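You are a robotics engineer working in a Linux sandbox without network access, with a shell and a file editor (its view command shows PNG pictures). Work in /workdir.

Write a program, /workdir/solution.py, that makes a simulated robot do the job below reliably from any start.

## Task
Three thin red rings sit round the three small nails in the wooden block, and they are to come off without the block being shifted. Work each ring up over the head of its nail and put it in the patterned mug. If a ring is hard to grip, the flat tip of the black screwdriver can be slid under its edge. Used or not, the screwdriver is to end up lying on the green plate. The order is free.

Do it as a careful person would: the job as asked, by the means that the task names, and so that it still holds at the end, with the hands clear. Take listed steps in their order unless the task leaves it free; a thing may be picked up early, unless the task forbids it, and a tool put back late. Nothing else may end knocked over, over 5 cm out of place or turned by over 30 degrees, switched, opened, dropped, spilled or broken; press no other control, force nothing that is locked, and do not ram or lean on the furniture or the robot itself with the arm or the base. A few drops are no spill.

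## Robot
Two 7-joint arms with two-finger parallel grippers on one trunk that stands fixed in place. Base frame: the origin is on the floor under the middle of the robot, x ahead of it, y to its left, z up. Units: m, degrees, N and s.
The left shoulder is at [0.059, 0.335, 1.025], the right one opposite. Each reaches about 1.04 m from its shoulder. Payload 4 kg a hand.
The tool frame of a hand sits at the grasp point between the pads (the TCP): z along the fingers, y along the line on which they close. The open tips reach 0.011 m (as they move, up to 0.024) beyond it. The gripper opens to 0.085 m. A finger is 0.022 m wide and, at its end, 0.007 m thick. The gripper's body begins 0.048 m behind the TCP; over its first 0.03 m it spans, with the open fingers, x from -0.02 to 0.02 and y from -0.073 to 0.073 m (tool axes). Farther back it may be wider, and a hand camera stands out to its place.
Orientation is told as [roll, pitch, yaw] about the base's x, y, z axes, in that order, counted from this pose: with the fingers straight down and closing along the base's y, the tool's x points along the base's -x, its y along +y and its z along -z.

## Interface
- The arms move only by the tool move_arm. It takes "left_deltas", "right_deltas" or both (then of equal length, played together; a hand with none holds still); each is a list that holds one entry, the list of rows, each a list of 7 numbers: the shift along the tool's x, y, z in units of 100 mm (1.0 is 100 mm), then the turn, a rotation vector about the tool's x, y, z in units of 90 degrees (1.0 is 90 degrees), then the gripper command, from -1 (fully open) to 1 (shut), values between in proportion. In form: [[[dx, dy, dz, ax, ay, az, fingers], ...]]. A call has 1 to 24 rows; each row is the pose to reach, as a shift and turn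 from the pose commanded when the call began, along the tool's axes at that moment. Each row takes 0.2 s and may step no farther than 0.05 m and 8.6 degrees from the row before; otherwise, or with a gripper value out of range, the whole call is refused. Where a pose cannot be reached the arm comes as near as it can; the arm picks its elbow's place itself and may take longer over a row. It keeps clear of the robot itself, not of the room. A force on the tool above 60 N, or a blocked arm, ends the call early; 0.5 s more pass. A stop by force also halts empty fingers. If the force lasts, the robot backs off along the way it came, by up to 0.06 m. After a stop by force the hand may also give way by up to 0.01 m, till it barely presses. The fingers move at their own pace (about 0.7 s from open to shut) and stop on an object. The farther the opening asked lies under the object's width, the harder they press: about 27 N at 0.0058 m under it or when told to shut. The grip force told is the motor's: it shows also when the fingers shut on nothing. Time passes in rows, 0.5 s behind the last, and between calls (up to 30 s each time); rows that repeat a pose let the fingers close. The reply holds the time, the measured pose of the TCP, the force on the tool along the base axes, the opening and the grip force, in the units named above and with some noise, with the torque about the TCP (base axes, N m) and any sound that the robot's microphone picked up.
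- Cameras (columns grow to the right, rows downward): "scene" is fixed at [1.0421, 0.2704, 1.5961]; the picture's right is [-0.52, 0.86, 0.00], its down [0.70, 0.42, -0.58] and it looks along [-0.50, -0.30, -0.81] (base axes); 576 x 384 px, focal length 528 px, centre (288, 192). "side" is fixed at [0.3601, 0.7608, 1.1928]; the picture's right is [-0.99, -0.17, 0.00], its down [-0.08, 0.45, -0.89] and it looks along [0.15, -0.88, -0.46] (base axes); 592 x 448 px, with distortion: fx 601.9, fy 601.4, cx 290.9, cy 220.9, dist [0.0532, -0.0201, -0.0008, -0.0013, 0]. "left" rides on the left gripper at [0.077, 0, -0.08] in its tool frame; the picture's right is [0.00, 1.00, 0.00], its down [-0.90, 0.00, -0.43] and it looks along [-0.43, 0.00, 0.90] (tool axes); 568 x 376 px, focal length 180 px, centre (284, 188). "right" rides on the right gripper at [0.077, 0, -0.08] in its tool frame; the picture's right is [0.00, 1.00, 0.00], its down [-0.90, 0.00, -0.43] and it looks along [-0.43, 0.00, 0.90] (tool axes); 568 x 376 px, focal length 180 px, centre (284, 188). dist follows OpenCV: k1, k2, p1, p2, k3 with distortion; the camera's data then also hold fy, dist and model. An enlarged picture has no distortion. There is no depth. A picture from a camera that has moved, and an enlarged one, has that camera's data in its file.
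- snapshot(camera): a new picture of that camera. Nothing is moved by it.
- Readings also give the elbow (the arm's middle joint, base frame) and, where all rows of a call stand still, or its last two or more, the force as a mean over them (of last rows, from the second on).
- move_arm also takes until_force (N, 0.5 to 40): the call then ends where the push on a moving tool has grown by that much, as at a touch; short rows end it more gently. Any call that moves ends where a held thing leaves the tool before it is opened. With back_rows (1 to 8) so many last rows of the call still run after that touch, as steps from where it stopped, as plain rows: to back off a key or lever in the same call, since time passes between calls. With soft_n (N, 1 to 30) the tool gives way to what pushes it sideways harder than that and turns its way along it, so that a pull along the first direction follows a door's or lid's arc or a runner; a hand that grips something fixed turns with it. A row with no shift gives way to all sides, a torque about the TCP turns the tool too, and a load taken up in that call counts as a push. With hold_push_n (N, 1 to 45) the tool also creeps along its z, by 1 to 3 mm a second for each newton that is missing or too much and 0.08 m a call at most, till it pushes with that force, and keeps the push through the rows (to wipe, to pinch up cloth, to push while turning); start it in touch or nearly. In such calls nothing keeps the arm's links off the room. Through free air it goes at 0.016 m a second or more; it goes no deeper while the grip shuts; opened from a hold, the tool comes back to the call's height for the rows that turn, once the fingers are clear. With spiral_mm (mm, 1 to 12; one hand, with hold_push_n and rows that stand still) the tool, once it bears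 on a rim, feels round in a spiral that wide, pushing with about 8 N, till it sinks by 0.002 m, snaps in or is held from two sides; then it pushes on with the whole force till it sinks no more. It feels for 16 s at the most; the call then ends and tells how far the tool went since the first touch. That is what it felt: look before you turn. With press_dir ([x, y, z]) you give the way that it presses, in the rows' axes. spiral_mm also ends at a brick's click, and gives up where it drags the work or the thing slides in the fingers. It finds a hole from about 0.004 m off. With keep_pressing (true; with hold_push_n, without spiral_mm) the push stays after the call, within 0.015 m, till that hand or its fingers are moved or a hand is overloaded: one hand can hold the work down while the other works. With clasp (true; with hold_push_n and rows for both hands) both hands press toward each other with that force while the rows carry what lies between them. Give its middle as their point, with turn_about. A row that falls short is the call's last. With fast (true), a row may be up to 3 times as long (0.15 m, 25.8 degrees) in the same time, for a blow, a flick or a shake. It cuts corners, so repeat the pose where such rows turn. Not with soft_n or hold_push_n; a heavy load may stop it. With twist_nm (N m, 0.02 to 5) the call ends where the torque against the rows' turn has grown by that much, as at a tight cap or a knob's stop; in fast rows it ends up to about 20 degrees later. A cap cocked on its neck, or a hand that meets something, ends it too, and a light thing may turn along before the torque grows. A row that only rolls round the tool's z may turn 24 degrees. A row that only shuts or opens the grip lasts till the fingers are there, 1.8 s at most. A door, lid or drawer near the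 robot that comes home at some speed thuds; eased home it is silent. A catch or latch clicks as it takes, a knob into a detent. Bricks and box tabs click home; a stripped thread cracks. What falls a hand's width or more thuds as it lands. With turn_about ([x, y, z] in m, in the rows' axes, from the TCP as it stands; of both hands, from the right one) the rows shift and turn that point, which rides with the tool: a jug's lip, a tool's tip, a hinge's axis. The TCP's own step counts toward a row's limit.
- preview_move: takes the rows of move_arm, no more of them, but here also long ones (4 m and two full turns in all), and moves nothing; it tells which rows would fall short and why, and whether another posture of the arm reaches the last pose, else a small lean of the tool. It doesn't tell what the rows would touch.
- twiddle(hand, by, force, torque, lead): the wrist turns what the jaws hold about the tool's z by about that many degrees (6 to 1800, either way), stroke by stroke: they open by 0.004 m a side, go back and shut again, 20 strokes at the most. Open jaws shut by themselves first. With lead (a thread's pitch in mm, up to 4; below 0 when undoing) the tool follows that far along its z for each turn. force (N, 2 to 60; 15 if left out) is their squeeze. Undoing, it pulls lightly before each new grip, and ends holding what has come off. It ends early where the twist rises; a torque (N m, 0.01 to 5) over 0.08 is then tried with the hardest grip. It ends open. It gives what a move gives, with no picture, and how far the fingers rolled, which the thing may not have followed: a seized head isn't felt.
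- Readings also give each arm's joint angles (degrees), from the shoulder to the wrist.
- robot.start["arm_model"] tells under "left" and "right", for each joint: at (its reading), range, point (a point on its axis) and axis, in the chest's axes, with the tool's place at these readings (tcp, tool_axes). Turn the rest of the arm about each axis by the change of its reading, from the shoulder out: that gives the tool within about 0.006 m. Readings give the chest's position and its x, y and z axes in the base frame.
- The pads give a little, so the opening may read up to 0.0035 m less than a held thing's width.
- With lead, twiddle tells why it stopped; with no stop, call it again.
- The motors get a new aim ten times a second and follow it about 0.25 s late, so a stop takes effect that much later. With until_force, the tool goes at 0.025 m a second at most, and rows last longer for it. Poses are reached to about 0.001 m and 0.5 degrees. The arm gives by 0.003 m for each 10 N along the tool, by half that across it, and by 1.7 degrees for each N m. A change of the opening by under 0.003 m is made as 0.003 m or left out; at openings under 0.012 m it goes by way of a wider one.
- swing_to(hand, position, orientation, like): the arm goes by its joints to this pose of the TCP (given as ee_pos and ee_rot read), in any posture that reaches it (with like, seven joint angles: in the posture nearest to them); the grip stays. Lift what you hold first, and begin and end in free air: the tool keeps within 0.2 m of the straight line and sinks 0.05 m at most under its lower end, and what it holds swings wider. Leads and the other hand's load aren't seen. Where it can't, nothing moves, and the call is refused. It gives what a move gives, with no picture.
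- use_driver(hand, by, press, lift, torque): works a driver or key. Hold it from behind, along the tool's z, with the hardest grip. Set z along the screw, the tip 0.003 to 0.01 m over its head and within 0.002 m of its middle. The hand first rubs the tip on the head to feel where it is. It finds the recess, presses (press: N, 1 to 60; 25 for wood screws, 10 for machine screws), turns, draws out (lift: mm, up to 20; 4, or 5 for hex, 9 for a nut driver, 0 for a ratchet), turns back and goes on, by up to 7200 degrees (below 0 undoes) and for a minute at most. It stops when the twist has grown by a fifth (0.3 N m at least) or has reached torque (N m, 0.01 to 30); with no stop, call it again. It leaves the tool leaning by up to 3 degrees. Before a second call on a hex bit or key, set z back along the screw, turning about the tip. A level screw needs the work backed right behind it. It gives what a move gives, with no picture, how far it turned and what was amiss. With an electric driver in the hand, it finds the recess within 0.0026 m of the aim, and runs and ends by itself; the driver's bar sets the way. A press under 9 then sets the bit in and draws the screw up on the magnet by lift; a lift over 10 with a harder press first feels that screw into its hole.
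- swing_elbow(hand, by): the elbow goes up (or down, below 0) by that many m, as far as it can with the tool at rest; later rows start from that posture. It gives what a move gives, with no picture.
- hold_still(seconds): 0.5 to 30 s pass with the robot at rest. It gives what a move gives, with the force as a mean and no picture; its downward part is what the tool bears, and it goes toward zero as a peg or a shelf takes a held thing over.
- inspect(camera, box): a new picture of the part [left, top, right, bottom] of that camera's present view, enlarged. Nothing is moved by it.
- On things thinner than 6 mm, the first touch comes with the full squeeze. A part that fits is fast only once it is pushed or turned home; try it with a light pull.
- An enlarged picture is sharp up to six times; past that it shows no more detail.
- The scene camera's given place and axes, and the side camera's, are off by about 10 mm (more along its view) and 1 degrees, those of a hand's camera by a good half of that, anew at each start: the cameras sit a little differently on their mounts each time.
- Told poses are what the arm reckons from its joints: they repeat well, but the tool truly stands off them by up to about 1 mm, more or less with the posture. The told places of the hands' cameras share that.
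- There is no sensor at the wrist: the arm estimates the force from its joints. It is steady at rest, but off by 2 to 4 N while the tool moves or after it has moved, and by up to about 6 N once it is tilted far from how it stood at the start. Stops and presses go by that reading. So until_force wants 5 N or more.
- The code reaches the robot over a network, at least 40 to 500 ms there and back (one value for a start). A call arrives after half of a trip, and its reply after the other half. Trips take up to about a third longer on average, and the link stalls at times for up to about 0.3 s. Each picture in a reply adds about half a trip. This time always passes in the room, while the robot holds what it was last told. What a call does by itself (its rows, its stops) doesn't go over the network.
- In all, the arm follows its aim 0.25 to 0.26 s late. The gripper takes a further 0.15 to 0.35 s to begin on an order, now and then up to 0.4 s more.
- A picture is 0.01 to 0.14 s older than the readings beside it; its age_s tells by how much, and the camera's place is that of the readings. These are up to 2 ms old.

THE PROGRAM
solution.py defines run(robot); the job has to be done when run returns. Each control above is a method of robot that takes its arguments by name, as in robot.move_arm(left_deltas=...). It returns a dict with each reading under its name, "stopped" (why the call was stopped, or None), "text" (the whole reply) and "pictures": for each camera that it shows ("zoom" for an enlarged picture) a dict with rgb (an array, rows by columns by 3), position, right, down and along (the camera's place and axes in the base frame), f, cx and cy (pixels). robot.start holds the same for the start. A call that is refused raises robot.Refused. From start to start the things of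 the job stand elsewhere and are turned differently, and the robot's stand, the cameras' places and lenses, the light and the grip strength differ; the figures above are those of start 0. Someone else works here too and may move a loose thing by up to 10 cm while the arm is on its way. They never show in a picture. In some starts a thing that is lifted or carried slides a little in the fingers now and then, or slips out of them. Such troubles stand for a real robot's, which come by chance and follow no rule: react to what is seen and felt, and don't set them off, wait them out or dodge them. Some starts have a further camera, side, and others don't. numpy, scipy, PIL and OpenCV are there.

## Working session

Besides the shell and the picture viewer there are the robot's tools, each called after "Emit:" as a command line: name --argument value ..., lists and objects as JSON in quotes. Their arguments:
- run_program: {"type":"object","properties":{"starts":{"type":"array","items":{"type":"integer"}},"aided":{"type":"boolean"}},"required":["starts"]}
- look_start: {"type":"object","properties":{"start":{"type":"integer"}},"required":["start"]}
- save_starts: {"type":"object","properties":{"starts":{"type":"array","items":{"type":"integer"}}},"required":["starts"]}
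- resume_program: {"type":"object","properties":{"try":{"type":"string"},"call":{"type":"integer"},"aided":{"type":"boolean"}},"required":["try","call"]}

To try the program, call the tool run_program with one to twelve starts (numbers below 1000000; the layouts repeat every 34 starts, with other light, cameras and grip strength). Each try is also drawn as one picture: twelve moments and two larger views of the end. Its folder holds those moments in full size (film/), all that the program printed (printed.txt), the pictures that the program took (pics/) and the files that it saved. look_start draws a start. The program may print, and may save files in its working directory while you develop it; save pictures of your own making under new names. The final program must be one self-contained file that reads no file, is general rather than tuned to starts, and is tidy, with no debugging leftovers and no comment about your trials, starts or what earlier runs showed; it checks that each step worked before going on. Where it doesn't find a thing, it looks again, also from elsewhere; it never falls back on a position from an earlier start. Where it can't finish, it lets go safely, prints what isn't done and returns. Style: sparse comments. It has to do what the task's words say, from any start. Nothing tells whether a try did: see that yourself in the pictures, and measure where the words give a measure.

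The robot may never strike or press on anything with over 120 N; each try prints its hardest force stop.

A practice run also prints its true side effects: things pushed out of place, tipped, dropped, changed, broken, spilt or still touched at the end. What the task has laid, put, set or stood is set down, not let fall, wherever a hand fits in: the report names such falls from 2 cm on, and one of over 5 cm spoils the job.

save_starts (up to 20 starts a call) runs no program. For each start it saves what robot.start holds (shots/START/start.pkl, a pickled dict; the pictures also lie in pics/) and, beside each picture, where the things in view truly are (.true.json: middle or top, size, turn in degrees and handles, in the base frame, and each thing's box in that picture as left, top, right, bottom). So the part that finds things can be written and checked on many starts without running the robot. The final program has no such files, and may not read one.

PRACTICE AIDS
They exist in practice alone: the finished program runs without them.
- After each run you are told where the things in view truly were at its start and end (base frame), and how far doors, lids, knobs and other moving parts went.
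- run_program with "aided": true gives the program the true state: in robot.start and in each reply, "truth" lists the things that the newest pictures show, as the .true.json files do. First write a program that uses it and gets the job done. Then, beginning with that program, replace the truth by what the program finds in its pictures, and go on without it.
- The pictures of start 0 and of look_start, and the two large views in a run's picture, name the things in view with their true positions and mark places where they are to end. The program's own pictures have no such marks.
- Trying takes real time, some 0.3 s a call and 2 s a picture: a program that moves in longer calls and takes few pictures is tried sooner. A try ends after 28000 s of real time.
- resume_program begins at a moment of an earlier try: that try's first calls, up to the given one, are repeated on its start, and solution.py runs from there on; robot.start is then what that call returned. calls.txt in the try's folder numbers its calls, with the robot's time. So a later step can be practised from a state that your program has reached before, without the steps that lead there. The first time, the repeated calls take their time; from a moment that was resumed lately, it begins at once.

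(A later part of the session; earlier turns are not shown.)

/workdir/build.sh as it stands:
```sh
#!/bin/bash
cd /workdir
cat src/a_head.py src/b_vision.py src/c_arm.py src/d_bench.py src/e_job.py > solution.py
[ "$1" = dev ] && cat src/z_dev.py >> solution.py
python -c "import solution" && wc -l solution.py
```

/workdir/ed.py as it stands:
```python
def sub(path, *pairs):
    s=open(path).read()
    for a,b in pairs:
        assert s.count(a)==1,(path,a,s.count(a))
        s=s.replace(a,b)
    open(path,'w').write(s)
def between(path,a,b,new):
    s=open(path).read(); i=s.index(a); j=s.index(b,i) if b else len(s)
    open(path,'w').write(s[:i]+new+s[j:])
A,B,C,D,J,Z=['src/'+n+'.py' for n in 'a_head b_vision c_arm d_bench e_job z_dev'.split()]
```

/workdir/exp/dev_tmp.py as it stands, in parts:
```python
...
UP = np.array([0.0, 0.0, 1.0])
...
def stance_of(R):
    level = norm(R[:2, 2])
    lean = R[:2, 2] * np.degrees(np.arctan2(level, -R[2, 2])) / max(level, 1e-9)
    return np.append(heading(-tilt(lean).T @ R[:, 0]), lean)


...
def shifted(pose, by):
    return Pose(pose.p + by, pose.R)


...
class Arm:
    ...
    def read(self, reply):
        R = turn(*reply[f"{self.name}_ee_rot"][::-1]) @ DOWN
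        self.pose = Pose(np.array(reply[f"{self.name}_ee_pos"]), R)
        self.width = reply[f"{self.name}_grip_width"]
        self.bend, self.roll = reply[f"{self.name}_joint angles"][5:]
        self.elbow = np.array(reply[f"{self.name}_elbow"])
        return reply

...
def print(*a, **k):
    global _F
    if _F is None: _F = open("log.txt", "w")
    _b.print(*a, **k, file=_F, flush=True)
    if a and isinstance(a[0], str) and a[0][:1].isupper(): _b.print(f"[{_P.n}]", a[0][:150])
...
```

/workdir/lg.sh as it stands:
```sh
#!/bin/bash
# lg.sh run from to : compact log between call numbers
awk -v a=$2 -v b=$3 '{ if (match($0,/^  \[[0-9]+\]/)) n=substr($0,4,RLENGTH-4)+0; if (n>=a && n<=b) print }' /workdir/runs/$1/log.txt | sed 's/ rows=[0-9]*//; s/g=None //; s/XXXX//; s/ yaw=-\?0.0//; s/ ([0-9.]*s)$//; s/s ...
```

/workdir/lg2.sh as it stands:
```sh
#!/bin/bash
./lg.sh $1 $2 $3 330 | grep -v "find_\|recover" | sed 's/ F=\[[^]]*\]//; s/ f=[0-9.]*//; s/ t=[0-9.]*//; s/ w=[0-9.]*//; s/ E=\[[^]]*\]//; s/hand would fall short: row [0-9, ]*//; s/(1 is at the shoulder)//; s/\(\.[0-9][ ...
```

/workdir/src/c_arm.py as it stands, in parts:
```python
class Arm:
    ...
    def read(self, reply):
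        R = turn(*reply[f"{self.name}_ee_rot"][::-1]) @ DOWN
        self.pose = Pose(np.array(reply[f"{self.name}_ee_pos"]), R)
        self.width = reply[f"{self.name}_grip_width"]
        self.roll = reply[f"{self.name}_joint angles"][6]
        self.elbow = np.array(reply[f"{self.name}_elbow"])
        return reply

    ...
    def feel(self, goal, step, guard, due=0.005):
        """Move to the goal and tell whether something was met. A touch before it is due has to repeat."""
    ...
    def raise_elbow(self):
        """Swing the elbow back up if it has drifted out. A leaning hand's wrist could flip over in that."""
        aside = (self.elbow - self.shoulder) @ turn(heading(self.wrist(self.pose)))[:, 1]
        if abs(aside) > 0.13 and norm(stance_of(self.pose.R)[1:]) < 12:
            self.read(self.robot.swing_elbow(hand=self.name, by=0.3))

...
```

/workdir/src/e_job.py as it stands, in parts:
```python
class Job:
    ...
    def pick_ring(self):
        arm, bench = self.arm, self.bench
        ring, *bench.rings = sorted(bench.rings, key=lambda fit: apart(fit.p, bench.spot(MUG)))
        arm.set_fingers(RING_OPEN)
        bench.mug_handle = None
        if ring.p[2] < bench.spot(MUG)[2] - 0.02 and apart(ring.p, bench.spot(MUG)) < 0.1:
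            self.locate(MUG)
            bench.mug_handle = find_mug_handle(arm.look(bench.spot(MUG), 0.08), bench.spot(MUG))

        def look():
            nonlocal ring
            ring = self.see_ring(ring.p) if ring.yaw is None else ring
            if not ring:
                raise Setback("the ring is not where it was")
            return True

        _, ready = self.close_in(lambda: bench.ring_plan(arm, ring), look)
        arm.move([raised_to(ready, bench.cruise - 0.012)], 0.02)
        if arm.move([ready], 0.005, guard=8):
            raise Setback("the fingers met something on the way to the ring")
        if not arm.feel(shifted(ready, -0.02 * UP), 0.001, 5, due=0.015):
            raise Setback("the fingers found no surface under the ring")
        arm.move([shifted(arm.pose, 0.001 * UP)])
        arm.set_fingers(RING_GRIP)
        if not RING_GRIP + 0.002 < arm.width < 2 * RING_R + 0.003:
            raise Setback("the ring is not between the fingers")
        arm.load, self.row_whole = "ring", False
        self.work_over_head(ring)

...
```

```bash
cd /workdir && ./lg2.sh 039_start1330 20 100 150 | grep -v "preview" | head -70; python - <<'E'
import glob,re
for f in sorted(glob.glob('runs/03[4-9]*/log.txt')):
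    J=[list(map(float,m.split(','))) for m in re.findall(r'J=\[([^]]*)\]',open(f).read())]
    if J: print(f, 'max|J3|',max(abs(j[2]) for j in J),'max|J5|',max(abs(j[4]) for j in J))
E
```

```text
  vantage: [ 0.298 -0.353  0.866] stance [-180.    8.    0.]
  [27] r p=[0.298,-0.353,0.866] r=[-0.1,8.0,-179.9] j7=7.6 J=[-16.2,5.4,-9.3,144.1,-0.6,22.6]
  vantage: [ 0.336 -0.367  0.866] stance [-100.    8.  -16.]
  [37] r p=[0.335,-0.368,0.866] r=[10.9,-14.4,-101.5] j7=29.8 J=[-1.2,12.8,-14.5,138.9,42.6,31.5]
  mount 12 [-2.9 -0.5  6.8] [0.   0.22 0.12] rings [[0.358,-0.430,0.749],[0.359,-0.350,0.749],[0.359,-0.27,0.749]] miss 0.27
  mount 12 [-2.8 -0.6  6.8] [-0.    0.22  0.11] rings [[0.358,-0.430,0.749],[0.359,-0.350,0.749],[0.359,-0.27,0.749]] miss 0.29
locate ['screwdriver']
  vantage: [ 0.239 -0.362   0.928] stance [-120.    0.    0.]
  [40] r p=[0.239,-0.361,0.928] r=[0.4,0.1,-120.0] j7=74.4 J=[-26.0,-8.1,-13.4,138.1,-2.5,49.4]
pick_driver []
locate ['mug']
  vantage: [ 0.282 -0.307  0.928] stance [-100.    0.    0.]
  [47] r p=[0.282,-0.306,0.928] r=[-0.5,0.3,-99.9] j7=76.3 J=[-17.3,-1.0,-21.8,132.1,-1.0,49.2]
  [54] r p=[0.282,-0.307,0.928] r=[-0.4,0.5,-100.1] j7=76.6 J=[-17.5,-1.1,-21.6,132.2,-1.3,49.1]
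  driver_plan: [ 0.250 -0.318  0.685] stance [-102.   10.   44.]
  [56] r p=[0.219,-0.456,0.826] r=[0.5,45.1,-102.0] j7=162.2 J=[-81.4,41.2,-12.8,123.6,-18.2,56.2]
  driver_plan: [ 0.249 -0.316  0.685] stance [-102.   10.   44.]
  [60] r p=[0.220,-0.454,0.825] r=[-0.2,44.7,-102.6] j7=160.3 J=[-81.9,41.1,-14.2,123.8,-17.3,55.5]
  [61] r g=8 p=[0.236,-0.376,0.746] r=[-0.5,44.9,-102.7] j7=152.3 J=[-82.9,57.7,-25.7,134.6,-13.0,27.3]
  [62] r g=8 p=[0.249,-0.322,0.690] r=[0.0,44.6,-102.6] j7=144.3 J=[-78.8,73.0,-28.8,138.7,-6.1,6.7]
  [63] r g=6 p=[0.249,-0.316,0.684] r=[0.4,45.1,-102.4] j7=144.6 J=[-78.8,75.0,-28.6,138.9,-5.6,5.0]
  [64] r p=[0.249,-0.316,0.684] r=[0.4,45.1,-102.4] j7=144.6 J=[-78.8,74.9,-28.6,138.9,-5.6,5.0]
  [65] driver_slide 0.000
  [66] r p=[0.242,-0.343,0.712] r=[0.4,45.1,-102.4] j7=149.9 J=[-81.5,67.0,-27.8,137.5,-10.5,14.8]
lay_driver []
  plate_plan: [ 0.395 -0.686  0.711] stance [150.  39. -23.]
  [68] r p=[0.388,-0.669,0.825] r=[2.4,41.9,156.5] j7=91.6 J=[-103.1,61.3,-67.6,135.9,-41.6,-40.0]
  [69] r p=[0.396,-0.685,0.826] r=[-0.1,45.1,150.2] j7=88.2 J=[-103.7,66.5,-69.9,135.6,-38.4,-45.9]
  plate_plan: [ 0.397 -0.689  0.711] stance [150.  39. -23.]
  [73] r p=[0.397,-0.689,0.737] r=[-0.1,45.2,149.8] j7=87.6 J=[-101.4,82.1,-61.2,133.7,-23.1,-53.8]
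  plate_plan: [ 0.398 -0.689  0.711] stance [150.  39. -23.]
  [77] r g=6 p=[0.398,-0.689,0.711] r=[-0.1,45.2,149.8] j7=88.1 J=[-101.3,86.3,-58.9,132.3,-19.1,-54.8]
  [78] r g=5 p=[0.398,-0.689,0.697] r=[0.1,44.4,150.0] j7=88.0 J=[-100.6,87.3,-57.5,131.3,-18.3,-54.6]
  [79] r p=[0.397,-0.688,0.697] r=[0.1,45.0,150.1] j7=88.3 J=[-101.1,88.2,-57.6,131.5,-17.4,-55.2]
  [81] r p=[0.397,-0.689,0.825] r=[0.2,44.9,150.0] j7=87.6 J=[-103.0,65.9,-69.1,134.8,-38.4,-45.4]
locate ['screwdriver']
  vantage: [ 0.364 -0.679   0.928] stance [160.   0.   0.]
  [83] r p=[0.365,-0.679,0.928] r=[-0.4,0.2,160.2] j7=171.7 J=[-87.1,45.4,-68.2,92.0,-136.8,-72.9]
  [84] swing_elbow 0.300 p=[0.364,-0.679,0.928] r=[-0.2,0.1,160.2] j7=175.3 J=[-85.0,42.2,-62.3,92.0,-141.0,-70.2] None time: 98.8
pick_ring []
  [87] r p=[0.364,-0.679,0.928] r=[-0.2,0.1,160.2] j7=175.2 J=[-85.0,42.2,-62.3,92.0,-141.0,-70.2]
  ring_plan: [ 0.358 -0.430  0.778] stance [150.   0.   0.]
  [89] r p=[0.357,-0.430,0.825] r=[0.2,-0.3,149.8] j7=116.1 J=[-60.3,38.0,-59.2,127.0,-129.9,-43.7]
  [90] swing_elbow 0.300 p=[0.358,-0.430,0.825] r=[0.0,-0.3,149.9] j7=150.0 J=[-35.2,25.2,-21.3,127.7,-162.1,-30.0] None time: 106.9
  ring_plan: [ 0.359 -0.429  0.778] stance [130.   0.   0.]
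  [93] r p=[0.359,-0.429,0.826] r=[0.1,0.2,129.5] j7=125.5 J=[-37.6,25.6,-25.0,127.8,-158.5,-30.5]
  ring_plan: [ 0.359 -0.429  0.778] stance [130.   0.   0.]
  [96] r p=[0.359,-0.429,0.813] r=[-0.3,-0.1,130.2] j7=124.9 J=[-37.2,27.6,-24.1,128.6,-156.7,-27.8]
  [97] r g=8 p=[0.359,-0.430,0.779] r=[0.3,0.1,129.5] j7=119.0 J=[-32.0,32.5,-18.3,130.0,-151.4,-21.2]
  [98] r g=5 p=[0.358,-0.429,0.770] r=[0.2,0.1,129.5] j7=117.7 J=[-31.0,33.8,-16.8,130.5,-149.9,-19.3] STOP  12 : touch
  [99] r p=[0.358,-0.429,0.771] r=[0.3,0.2,129.5] j7=117.7 J=[-31.0,33.6,-17.0,130.5,-150.0,-19.5]
  [100] r p=[0.358,-0.429,0.771] r=[0.2,0.2,129.5] j7=117.7 J=[-31.0,33.6,-17.0,130.5,-150.0,-19.5]
runs/034_start1024/log.txt max|J3| 98.8 max|J5| 90.7
runs/034_start1032/log.txt max|J3| 56.6 max|J5| 48.0
runs/034_start1035/log.txt max|J3| 40.9 max|J5| 41.5
runs/034_start1039/log.txt max|J3| 43.3 max|J5| 48.6
runs/034_start1058/log.txt max|J3| 28.8 max|J5| 50.0
runs/035_start1024/log.txt max|J3| 70.3 max|J5| 166.5
runs/035_start1058/log.txt max|J3| 98.0 max|J5| 169.2
runs/035_start1092/log.txt max|J3| 76.5 max|J5| 164.3
runs/035_start1126/log.txt max|J3| 126.6 max|J5| 104.6
runs/036_start1024/log.txt max|J3| 69.3 max|J5| 57.6
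runs/036_start1058/log.txt max|J3| 176.6 max|J5| 175.8
runs/036_start1126/log.txt max|J3| 70.2 max|J5| 59.0
runs/036_start1160/log.txt max|J3| 70.8 max|J5| 58.6
runs/037_start1058/log.txt max|J3| 70.2 max|J5| 44.3
runs/037_start1160/log.txt max|J3| 69.0 max|J5| 48.7
runs/037_start1194/log.txt max|J3| 122.3 max|J5| 56.8
runs/037_start1228/log.txt max|J3| 68.2 max|J5| 51.7
runs/039_start1058/log.txt max|J3| 65.0 max|J5| 171.8
runs/039_start1262/log.txt max|J3| 73.2 max|J5| 171.5
runs/039_start1296/log.txt max|J3| 69.1 max|J5| 171.2
runs/039_start1330/log.txt max|J3| 69.9 max|J5| 172.9
```

```bash
cd /workdir && python - <<'E'
from ed import *
sub(C,('''        self.roll = reply[f"{self.name}_joint angles"][6]
''','''        self.bend, self.roll = reply[f"{self.name}_joint angles"][5:]
'''),
('''        """Swing the elbow back up if it has drifted out. A leaning hand's wrist could flip over in that."""
''','''        """Swing the elbow back up if it has drifted out, unless the wrist would flip over or run out of roll."""
'''),
('''        if abs(aside) > 0.13 and norm(stance_of(self.pose.R)[1:]) < 12:
''','''        if abs(aside) > 0.13 and abs(self.bend) > 30 and abs(self.roll) < 120:
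'''))
sub(J,('arm.feel(shifted(ready, -0.02 * UP), 0.001, 5, due=0.015)','arm.feel(shifted(ready, -0.02 * UP), 0.0006, 5, due=0.015)'))
E
./build.sh dev; awk 'length>118{print FILENAME": "FNR}' src/[a-e]*.py
```

```text
1351 solution.py
```

Emit:
run_program --starts '[1364,1398,1432,1466]' --aided true

```text
start 1364: the program ran to its end; ended at 262 s after 187 calls; force stops 0; side effects: none; picture: runs/040_start1364/film.png
truly, at the start (base frame, m): hose washer middle [0.36, -0.27, 0.749], turned 180.0 degrees; mug middle [0.715, -0.492, 0.698], turned -20.0 degrees; hose washer middle [0.36, -0.35, 0.749], turned 180.0 degrees; hose washer middle [0.36, -0.43, 0.749], turned -135.0 degrees; flat screwdriver middle [0.241, -0.368, 0.673], turned -102.0 degrees; plate middle [0.367, -0.672, 0.669], turned -84.0 degrees; kettle cord middle [0.638, -0.689, 0.787]; third nail middle [0.36, -0.43, 0.761], slid to 0.0 (shut 0.0, open 0.022); kettle plug middle [0.56, -0.801, 1.16], turned 180.0 degrees; second nail middle [0.36, -0.35, 0.761], slid to 0.0 (shut 0.0, open 0.022); first nail middle [0.36, -0.27, 0.761], slid to 0.0 (shut 0.0, open 0.022); blocking with nails middle [0.36, -0.35, 0.702], turned 180.0 degrees; plywood board middle [0.58, -0.45, 0.649], turned 180.0 degrees; kettle lid middle [0.784, -0.296, 0.873], turned to -0.0 degrees (shut 0.0, open 82.0)
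truly, at the end (base frame, m): hose washer middle [0.688, -0.491, 0.672], turned 90.0 degrees; mug middle [0.714, -0.493, 0.698], turned -19.0 degrees; hose washer middle [0.699, -0.488, 0.669], turned 168.0 degrees; hose washer middle [0.699, -0.487, 0.666], turned -9.0 degrees; flat screwdriver middle [0.353, -0.665, 0.687], turned 150.0 degrees; plate middle [0.365, -0.673, 0.669], turned -86.0 degrees; second nail middle [0.36, -0.35, 0.761], slid to 0.0 (shut 0.0, open 0.022); first nail middle [0.36, -0.27, 0.761], slid to 0.0 (shut 0.0, open 0.022); third nail middle [0.36, -0.43, 0.761], slid to 0.0 (shut 0.0, open 0.022); blocking with nails middle [0.36, -0.35, 0.702], turned 180.0 degrees; soda cup middle [0.58, 0.525, 0.815], turned 180.0 degrees; takeout box middle [0.62, 0.31, 0.76], turned -90.0 degrees; kettle lid middle [0.784, -0.296, 0.873], turned to -0.0 degrees (shut 0.0, open 82.0)
truly, parts that move: third nail slides from 0 (shut) to 22 (open) mm: 0 at the start, 0 to 0 on the way, 0 at the end; second nail slides from 0 (shut) to 22 (open) mm: 0 at the start, 0 to 0 on the way, 0 at the end; first nail slides from 0 (shut) to 22 (open) mm: 0 at the start, 0 to 0 on the way, 0 at the end; kettle lid turns from 0 (shut) to 82 (open) degrees: -0 at the start, -0 to -0 on the way, -0 at the end; kettle switch turns from 0 (shut) to 14 (open) degrees: 0 at the start, 0 to 0 on the way, 0 at the end
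[143] Setback: the right arm stopped: stopped in row 15 (right hand): the held thing left the tool; the commanded pose is now the measured one.
[187] Not sure: a ring slipped and was not found again. It may have fallen into the mug.

start 1398: the program ran to its end; ended at 246 s after 201 calls; force stops 0; side effects: none; picture: runs/040_start1398/film.png
truly, at the start (base frame, m): hose washer middle [0.36, -0.27, 0.749], turned 180.0 degrees; mug middle [0.715, -0.492, 0.698], turned -20.0 degrees; hose washer middle [0.36, -0.35, 0.749], turned 180.0 degrees; hose washer middle [0.36, -0.43, 0.749], turned -135.0 degrees; flat screwdriver middle [0.241, -0.368, 0.673], turned -102.0 degrees; plate middle [0.367, -0.672, 0.669], turned -84.0 degrees; kettle plug middle [0.56, -0.801, 1.16], turned 180.0 degrees; kettle cord middle [0.638, -0.689, 0.787]; third nail middle [0.36, -0.43, 0.761], slid to 0.0 (shut 0.0, open 0.022); first nail middle [0.36, -0.27, 0.761], slid to 0.0 (shut 0.0, open 0.022); second nail middle [0.36, -0.35, 0.761], slid to 0.0 (shut 0.0, open 0.022); plywood board middle [0.58, -0.45, 0.649], turned 180.0 degrees; kettle lid middle [0.784, -0.296, 0.873], turned to -0.0 degrees (shut 0.0, open 82.0); blocking with nails middle [0.36, -0.35, 0.702], turned 180.0 degrees
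truly, at the end (base frame, m): hose washer middle [0.699, -0.487, 0.673], turned 149.0 degrees; mug middle [0.715, -0.493, 0.698], turned -20.0 degrees; hose washer middle [0.7, -0.487, 0.669], turned 170.0 degrees; hose washer middle [0.7, -0.488, 0.666], turned -11.0 degrees; flat screwdriver middle [0.354, -0.664, 0.687], turned 149.0 degrees; plate middle [0.366, -0.672, 0.669], turned -84.0 degrees; second nail middle [0.36, -0.35, 0.761], slid to -0.0 (shut 0.0, open 0.022); first nail middle [0.36, -0.27, 0.761], slid to -0.0 (shut 0.0, open 0.022); third nail middle [0.36, -0.43, 0.761], slid to 0.0 (shut 0.0, open 0.022); blocking with nails middle [0.36, -0.35, 0.702], turned 180.0 degrees; soda cup middle [0.58, 0.525, 0.815], turned 180.0 degrees; takeout box middle [0.62, 0.31, 0.76], turned -90.0 degrees; kettle lid middle [0.784, -0.296, 0.873], turned to -0.0 degrees (shut 0.0, open 82.0)
truly, parts that move: third nail slides from 0 (shut) to 22 (open) mm: 0 at the start, 0 to 0 on the way, 0 at the end; first nail slides from 0 (shut) to 22 (open) mm: 0 at the start, 0 to 0 on the way, -0 at the end; second nail slides from 0 (shut) to 22 (open) mm: 0 at the start, 0 to 0 on the way, -0 at the end; kettle lid turns from 0 (shut) to 82 (open) degrees: -0 at the start, -0 to -0 on the way, -0 at the end; kettle switch turns from 0 (shut) to 14 (open) degrees: 0 at the start, 0 to 0 on the way, 0 at the end
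[38] Setback: the screwdriver is no longer where it was.

start 1432: the program ran to its end; ended at 212 s after 168 calls; force stops 0; side effects: none; picture: runs/040_start1432/film.png
truly, at the start (base frame, m): hose washer middle [0.36, -0.27, 0.749], turned 180.0 degrees; mug middle [0.715, -0.492, 0.698], turned -20.0 degrees; hose washer middle [0.36, -0.35, 0.749], turned 180.0 degrees; hose washer middle [0.36, -0.43, 0.749], turned -135.0 degrees; flat screwdriver middle [0.241, -0.368, 0.673], turned -102.0 degrees; plate middle [0.367, -0.672, 0.669], turned -84.0 degrees; kettle plug middle [0.56, -0.801, 1.16], turned 180.0 degrees; third nail middle [0.36, -0.43, 0.761], slid to 0.0 (shut 0.0, open 0.022); first nail middle [0.36, -0.27, 0.761], slid to 0.0 (shut 0.0, open 0.022); second nail middle [0.36, -0.35, 0.761], slid to 0.0 (shut 0.0, open 0.022); kettle cord middle [0.638, -0.689, 0.787]; blocking with nails middle [0.36, -0.35, 0.702], turned 180.0 degrees; kettle lid middle [0.784, -0.296, 0.873], turned to -0.0 degrees (shut 0.0, open 82.0); plywood board middle [0.58, -0.45, 0.649], turned 180.0 degrees; microwave time dial middle [0.473, 0.126, 0.597], turned to -0.0 degrees (shut 0.0, open 330.0)
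truly, at the end (base frame, m): hose washer middle [0.7, -0.486, 0.673], turned 149.0 degrees; mug middle [0.715, -0.493, 0.698], turned -20.0 degrees; hose washer middle [0.7, -0.485, 0.669], turned 167.0 degrees; hose washer middle [0.701, -0.488, 0.666], turned -12.0 degrees; flat screwdriver middle [0.356, -0.664, 0.687], turned 151.0 degrees; plate middle [0.367, -0.672, 0.669], turned -84.0 degrees; second nail middle [0.36, -0.35, 0.761], slid to -0.0 (shut 0.0, open 0.022); first nail middle [0.36, -0.27, 0.761], slid to 0.0 (shut 0.0, open 0.022); third nail middle [0.36, -0.43, 0.761], slid to 0.0 (shut 0.0, open 0.022); blocking with nails middle [0.36, -0.35, 0.702], turned 180.0 degrees; soda cup middle [0.58, 0.525, 0.815], turned 180.0 degrees; takeout box middle [0.62, 0.31, 0.76], turned -90.0 degrees; kettle lid middle [0.784, -0.296, 0.873], turned to -0.0 degrees (shut 0.0, open 82.0)
truly, parts that move: third nail slides from 0 (shut) to 22 (open) mm: 0 at the start, 0 to 0 on the way, 0 at the end; first nail slides from 0 (shut) to 22 (open) mm: 0 at the start, 0 to 0 on the way, 0 at the end; second nail slides from 0 (shut) to 22 (open) mm: 0 at the start, 0 to 0 on the way, -0 at the end; kettle lid turns from 0 (shut) to 82 (open) degrees: -0 at the start, -0 to -0 on the way, -0 at the end; microwave time dial turns from 0 (shut) to 330 (open) degrees: -0 at the start, -0 to -0 on the way, -0 at the end; kettle switch turns from 0 (shut) to 14 (open) degrees: 0 at the start, 0 to 0 on the way, 0 at the end

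start 1466: the program ran to its end; ended at 206 s after 158 calls; force stops 0; side effects: none; picture: runs/040_start1466/film.png
truly, at the start (base frame, m): hose washer middle [0.36, -0.27, 0.749], turned 180.0 degrees; mug middle [0.715, -0.492, 0.698], turned -20.0 degrees; hose washer middle [0.36, -0.35, 0.749], turned 180.0 degrees; hose washer middle [0.36, -0.43, 0.749], turned -135.0 degrees; flat screwdriver middle [0.241, -0.368, 0.673], turned -102.0 degrees; plate middle [0.367, -0.672, 0.669], turned -84.0 degrees; kettle plug middle [0.56, -0.801, 1.16], turned 180.0 degrees; third nail middle [0.36, -0.43, 0.761], slid to 0.0 (shut 0.0, open 0.022); kettle cord middle [0.638, -0.689, 0.787]; second nail middle [0.36, -0.35, 0.761], slid to 0.0 (shut 0.0, open 0.022); first nail middle [0.36, -0.27, 0.761], slid to 0.0 (shut 0.0, open 0.022); kettle lid middle [0.784, -0.296, 0.873], turned to -0.0 degrees (shut 0.0, open 82.0); blocking with nails middle [0.36, -0.35, 0.702], turned 180.0 degrees; plywood board middle [0.58, -0.45, 0.649], turned 180.0 degrees
truly, at the end (base frame, m): hose washer middle [0.701, -0.487, 0.673], turned 148.0 degrees; mug middle [0.715, -0.492, 0.698], turned -20.0 degrees; hose washer middle [0.701, -0.487, 0.669], turned 168.0 degrees; hose washer middle [0.699, -0.486, 0.666], turned -10.0 degrees; flat screwdriver middle [0.352, -0.665, 0.687], turned 151.0 degrees; plate middle [0.366, -0.673, 0.669], turned -85.0 degrees; second nail middle [0.36, -0.35, 0.761], slid to -0.0 (shut 0.0, open 0.022); first nail middle [0.36, -0.27, 0.761], slid to 0.0 (shut 0.0, open 0.022); third nail middle [0.36, -0.43, 0.761], slid to -0.0 (shut 0.0, open 0.022); blocking with nails middle [0.36, -0.35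, 0.702], turned 180.0 degrees; soda cup middle [0.58, 0.525, 0.815], turned 180.0 degrees; takeout box middle [0.62, 0.31, 0.76], turned -90.0 degrees; kettle lid middle [0.784, -0.296, 0.873], turned to -0.0 degrees (shut 0.0, open 82.0)
truly, parts that move: third nail slides from 0 (shut) to 22 (open) mm: 0 at the start, 0 to 0 on the way, -0 at the end; second nail slides from 0 (shut) to 22 (open) mm: 0 at the start, 0 to 0 on the way, -0 at the end; first nail slides from 0 (shut) to 22 (open) mm: 0 at the start, 0 to 0 on the way, 0 at the end; kettle lid turns from 0 (shut) to 82 (open) degrees: -0 at the start, -0 to -0 on the way, -0 at the end; kettle switch turns from 0 (shut) to 14 (open) degrees: 0 at the start, 0 to 0 on the way, 0 at the end
```

```bash
cd /workdir && python - <<'E'
import glob,re,collections
for f in sorted(glob.glob('runs/040*/log.txt')):
    s=open(f).read()
    J=[list(map(float,m.split(','))) for m in re.findall(r'J=\[([^]]*)\]',s)]
    E=[list(map(float,m.split(','))) for m in re.findall(r'E=\[([^]]*)\]',s)]
    print(f, 'max|J3|',max(abs(j[2]) for j in J),'max|J5|',max(abs(j[4]) for j in J),'minEy',min(e[1] for e in E), 'swings',s.count('swing_elbow'))
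    mode=None;r=[]
    for l in s.splitlines():
        if l[:1].islower(): mode=l.split()[0]
        m=re.search(r'rows=(\d+) g=5 p=\[[^,]*,[^,]*, ([^]]*)\](.* STOP\D*(\d+))?',l)
        if m and mode=='pick_ring': r.append((m[1],m[2],m[4]))
    print('  ',r)
E
./lg.sh 040_start1364 138 150 200; ./lg.sh 040_start1398 28 40 200 | grep "find_driver\|slide"
```

```text
runs/040_start1364/log.txt max|J3| 69.8 max|J5| 52.4 minEy -0.7271 swings 3
   [('23', '0.7702', '18'), ('23', '0.7699', '17'), ('23', '0.7701', '16')]
runs/040_start1398/log.txt max|J3| 72.5 max|J5| 55.0 minEy -0.7369 swings 2
   [('23', '0.7696', '18'), ('23', '0.7697', '16'), ('23', '0.7697', '18')]
runs/040_start1432/log.txt max|J3| 57.7 max|J5| 47.4 minEy -0.7269 swings 2
   [('23', '0.7695', '15'), ('23', '0.7696', '16'), ('23', '0.7697', '15')]
runs/040_start1466/log.txt max|J3| 72.2 max|J5| 60.1 minEy -0.7271 swings 2
   [('23', '0.7698', '21'), ('23', '0.7697', '23'), ('23', '0.7699', '23')]
  [138] t=213.6 r p=[0.708, -0.5004, 0.8234] r=[-0.1, 0.0, -50.3] F=[-1.7, -0.2, 1.0] w=0.0246 f=10.5 j7=139.2 E=[0.41, -0.4559, 1.2221] J=[-19.0, 62.3, -12.9, 45.2, 12.0, 73.5]
  [139] find_mug s=0.02 -> [ 0.6987 -0.4879  0.7383] gr=0.0 sup=0.71 ERR [-0.1 -0.1]
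  mug_plan: [ 0.6987 -0.4879  0.7763] stance [-50.   0.   0.]
  [141] t=216.3 r p=[0.6978, -0.4871, 0.7775] r=[0.1, 0.0, -49.9] F=[-0.2, -0.7, 0.5] w=0.0246 f=10.3 j7=137.8 E=[0.4132, -0.457, 1.216] J=[-18.9, 63.1, -13.0, 52.6, 12.6, 65.3]
  [142] find_mug s=0.003 -> [ 0.6987 -0.4879  0.7383] gr=0.0 sup=0.45 ERR [-0.1 -0.1]
  [143] t=220.7 r g=5 p=[0.6982, -0.4881, 0.7325] r=[0.1, 0.1, -49.8] F=[-1.3, -1.2, -0.7] w=0.0187 f=0.1 j7=137.5 E=[0.4231, -0.4597, 1.1919] J=[-18.9, 66.7, -12.7, 53.2, 13.2, 61.2] STOP  15 : the h
Setback: the right arm stopped:  15 : the held thing left the tool; the commanded pose is now the measured one.
recover []
  [144] t=222.5 r p=[0.6983, -0.4881, 0.7326] r=[0.1, 0.1, -49.9] F=[-1.4, -1.3, -0.7] w=0.0269 f=0.0 j7=137.5 E=[0.4231, -0.4597, 1.1919] J=[-18.9, 66.7, -12.7, 53.2, 13.2, 61.2]
  [146] t=224.5 r p=[0.698, -0.4875, 0.8247] r=[0.1, 0.1, -49.9] F=[-1.8, -0.8, 0.2] w=0.0269 f=0.0 j7=138.0 E=[0.402, -0.454, 1.236] J=[-19.1, 60.1, -13.9, 50.1, 12.6, 70.9]
search_rings []
  vantage: [ 0.3817 -0.385   0.9273] stance [-60.   0.   0.]
  [148] t=227.6 r p=[0.3814, -0.3858, 0.927] r=[0.2, -0.1, -60.1] F=[0.1, -1.0, 0.0] w=0.0269 f=0.0 j7=124.3 E=[0.137, -0.374, 1.4359] J=[-26.2, 12.5, -18.9, 117.8, 5.2, 50.2]
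  [149] find_block s=0.02 -> [ 0.3591 -0.3511  0.7463] yaw=90.1 gr=-0.7 sup=0.95 ERR [-0.9 -1.1]
  [150] find_mug s=0.02 -> None
  [31] find_driver s=0.02 -> [ 0.2537 -0.3079  0.6732] yaw=-102.5 gr=0.0 sup=0.90 ERR [0.2 1.4]
  [38] driver_slide 0.0349
```

```bash
cd /workdir && python - <<'E'
from ed import *
sub(J,('0.0006, 5, due=0.015)','0.0007, 5, due=0.015)'))
E
./build.sh && cp solution.py exp/final_v2.py && python - <<'E'
import ast,collections,re
s=open('solution.py').read(); t=ast.parse(s)
words=collections.Counter(re.findall(r'[A-Za-z_]\w*',s))
names=set()
for n in ast.walk(t):
    if isinstance(n,(ast.FunctionDef,ast.ClassDef)): names.add(n.name)
    if isinstance(n,ast.Name) and isinstance(n.ctx,ast.Store): names.add(n.id)
    if isinstance(n,ast.Attribute) and isinstance(n.ctx,ast.Store): names.add(n.attr)
    if isinstance(n,ast.alias): names.add(n.asname or n.name)
print([n for n in names if words[n]<2])
print(max(map(len,s.splitlines())), [l.strip() for l in s.splitlines() if '#' in l])
print([w for w in ('open(','pickle','truth','start0','debug') if w in s])
E
```

```text
1255 solution.py
[]
116 ['# Sizes of the things, in metres. Angles are in degrees throughout.', "# The screwdriver's origin is the place where it is gripped; its x runs toward the tip.", '# Sections through a finger: z, inner y, outer y, half width.', "# The far half of a slab's silhouette is its top edge, the near half its foot.", '# Seen at a slant, a round thing covers more of the level plane.', '# Past a half turn, the rotation vector has to keep its direction.', '# The lean swings against the yaw, so that each view tilts the hand in another way.']
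[]
```

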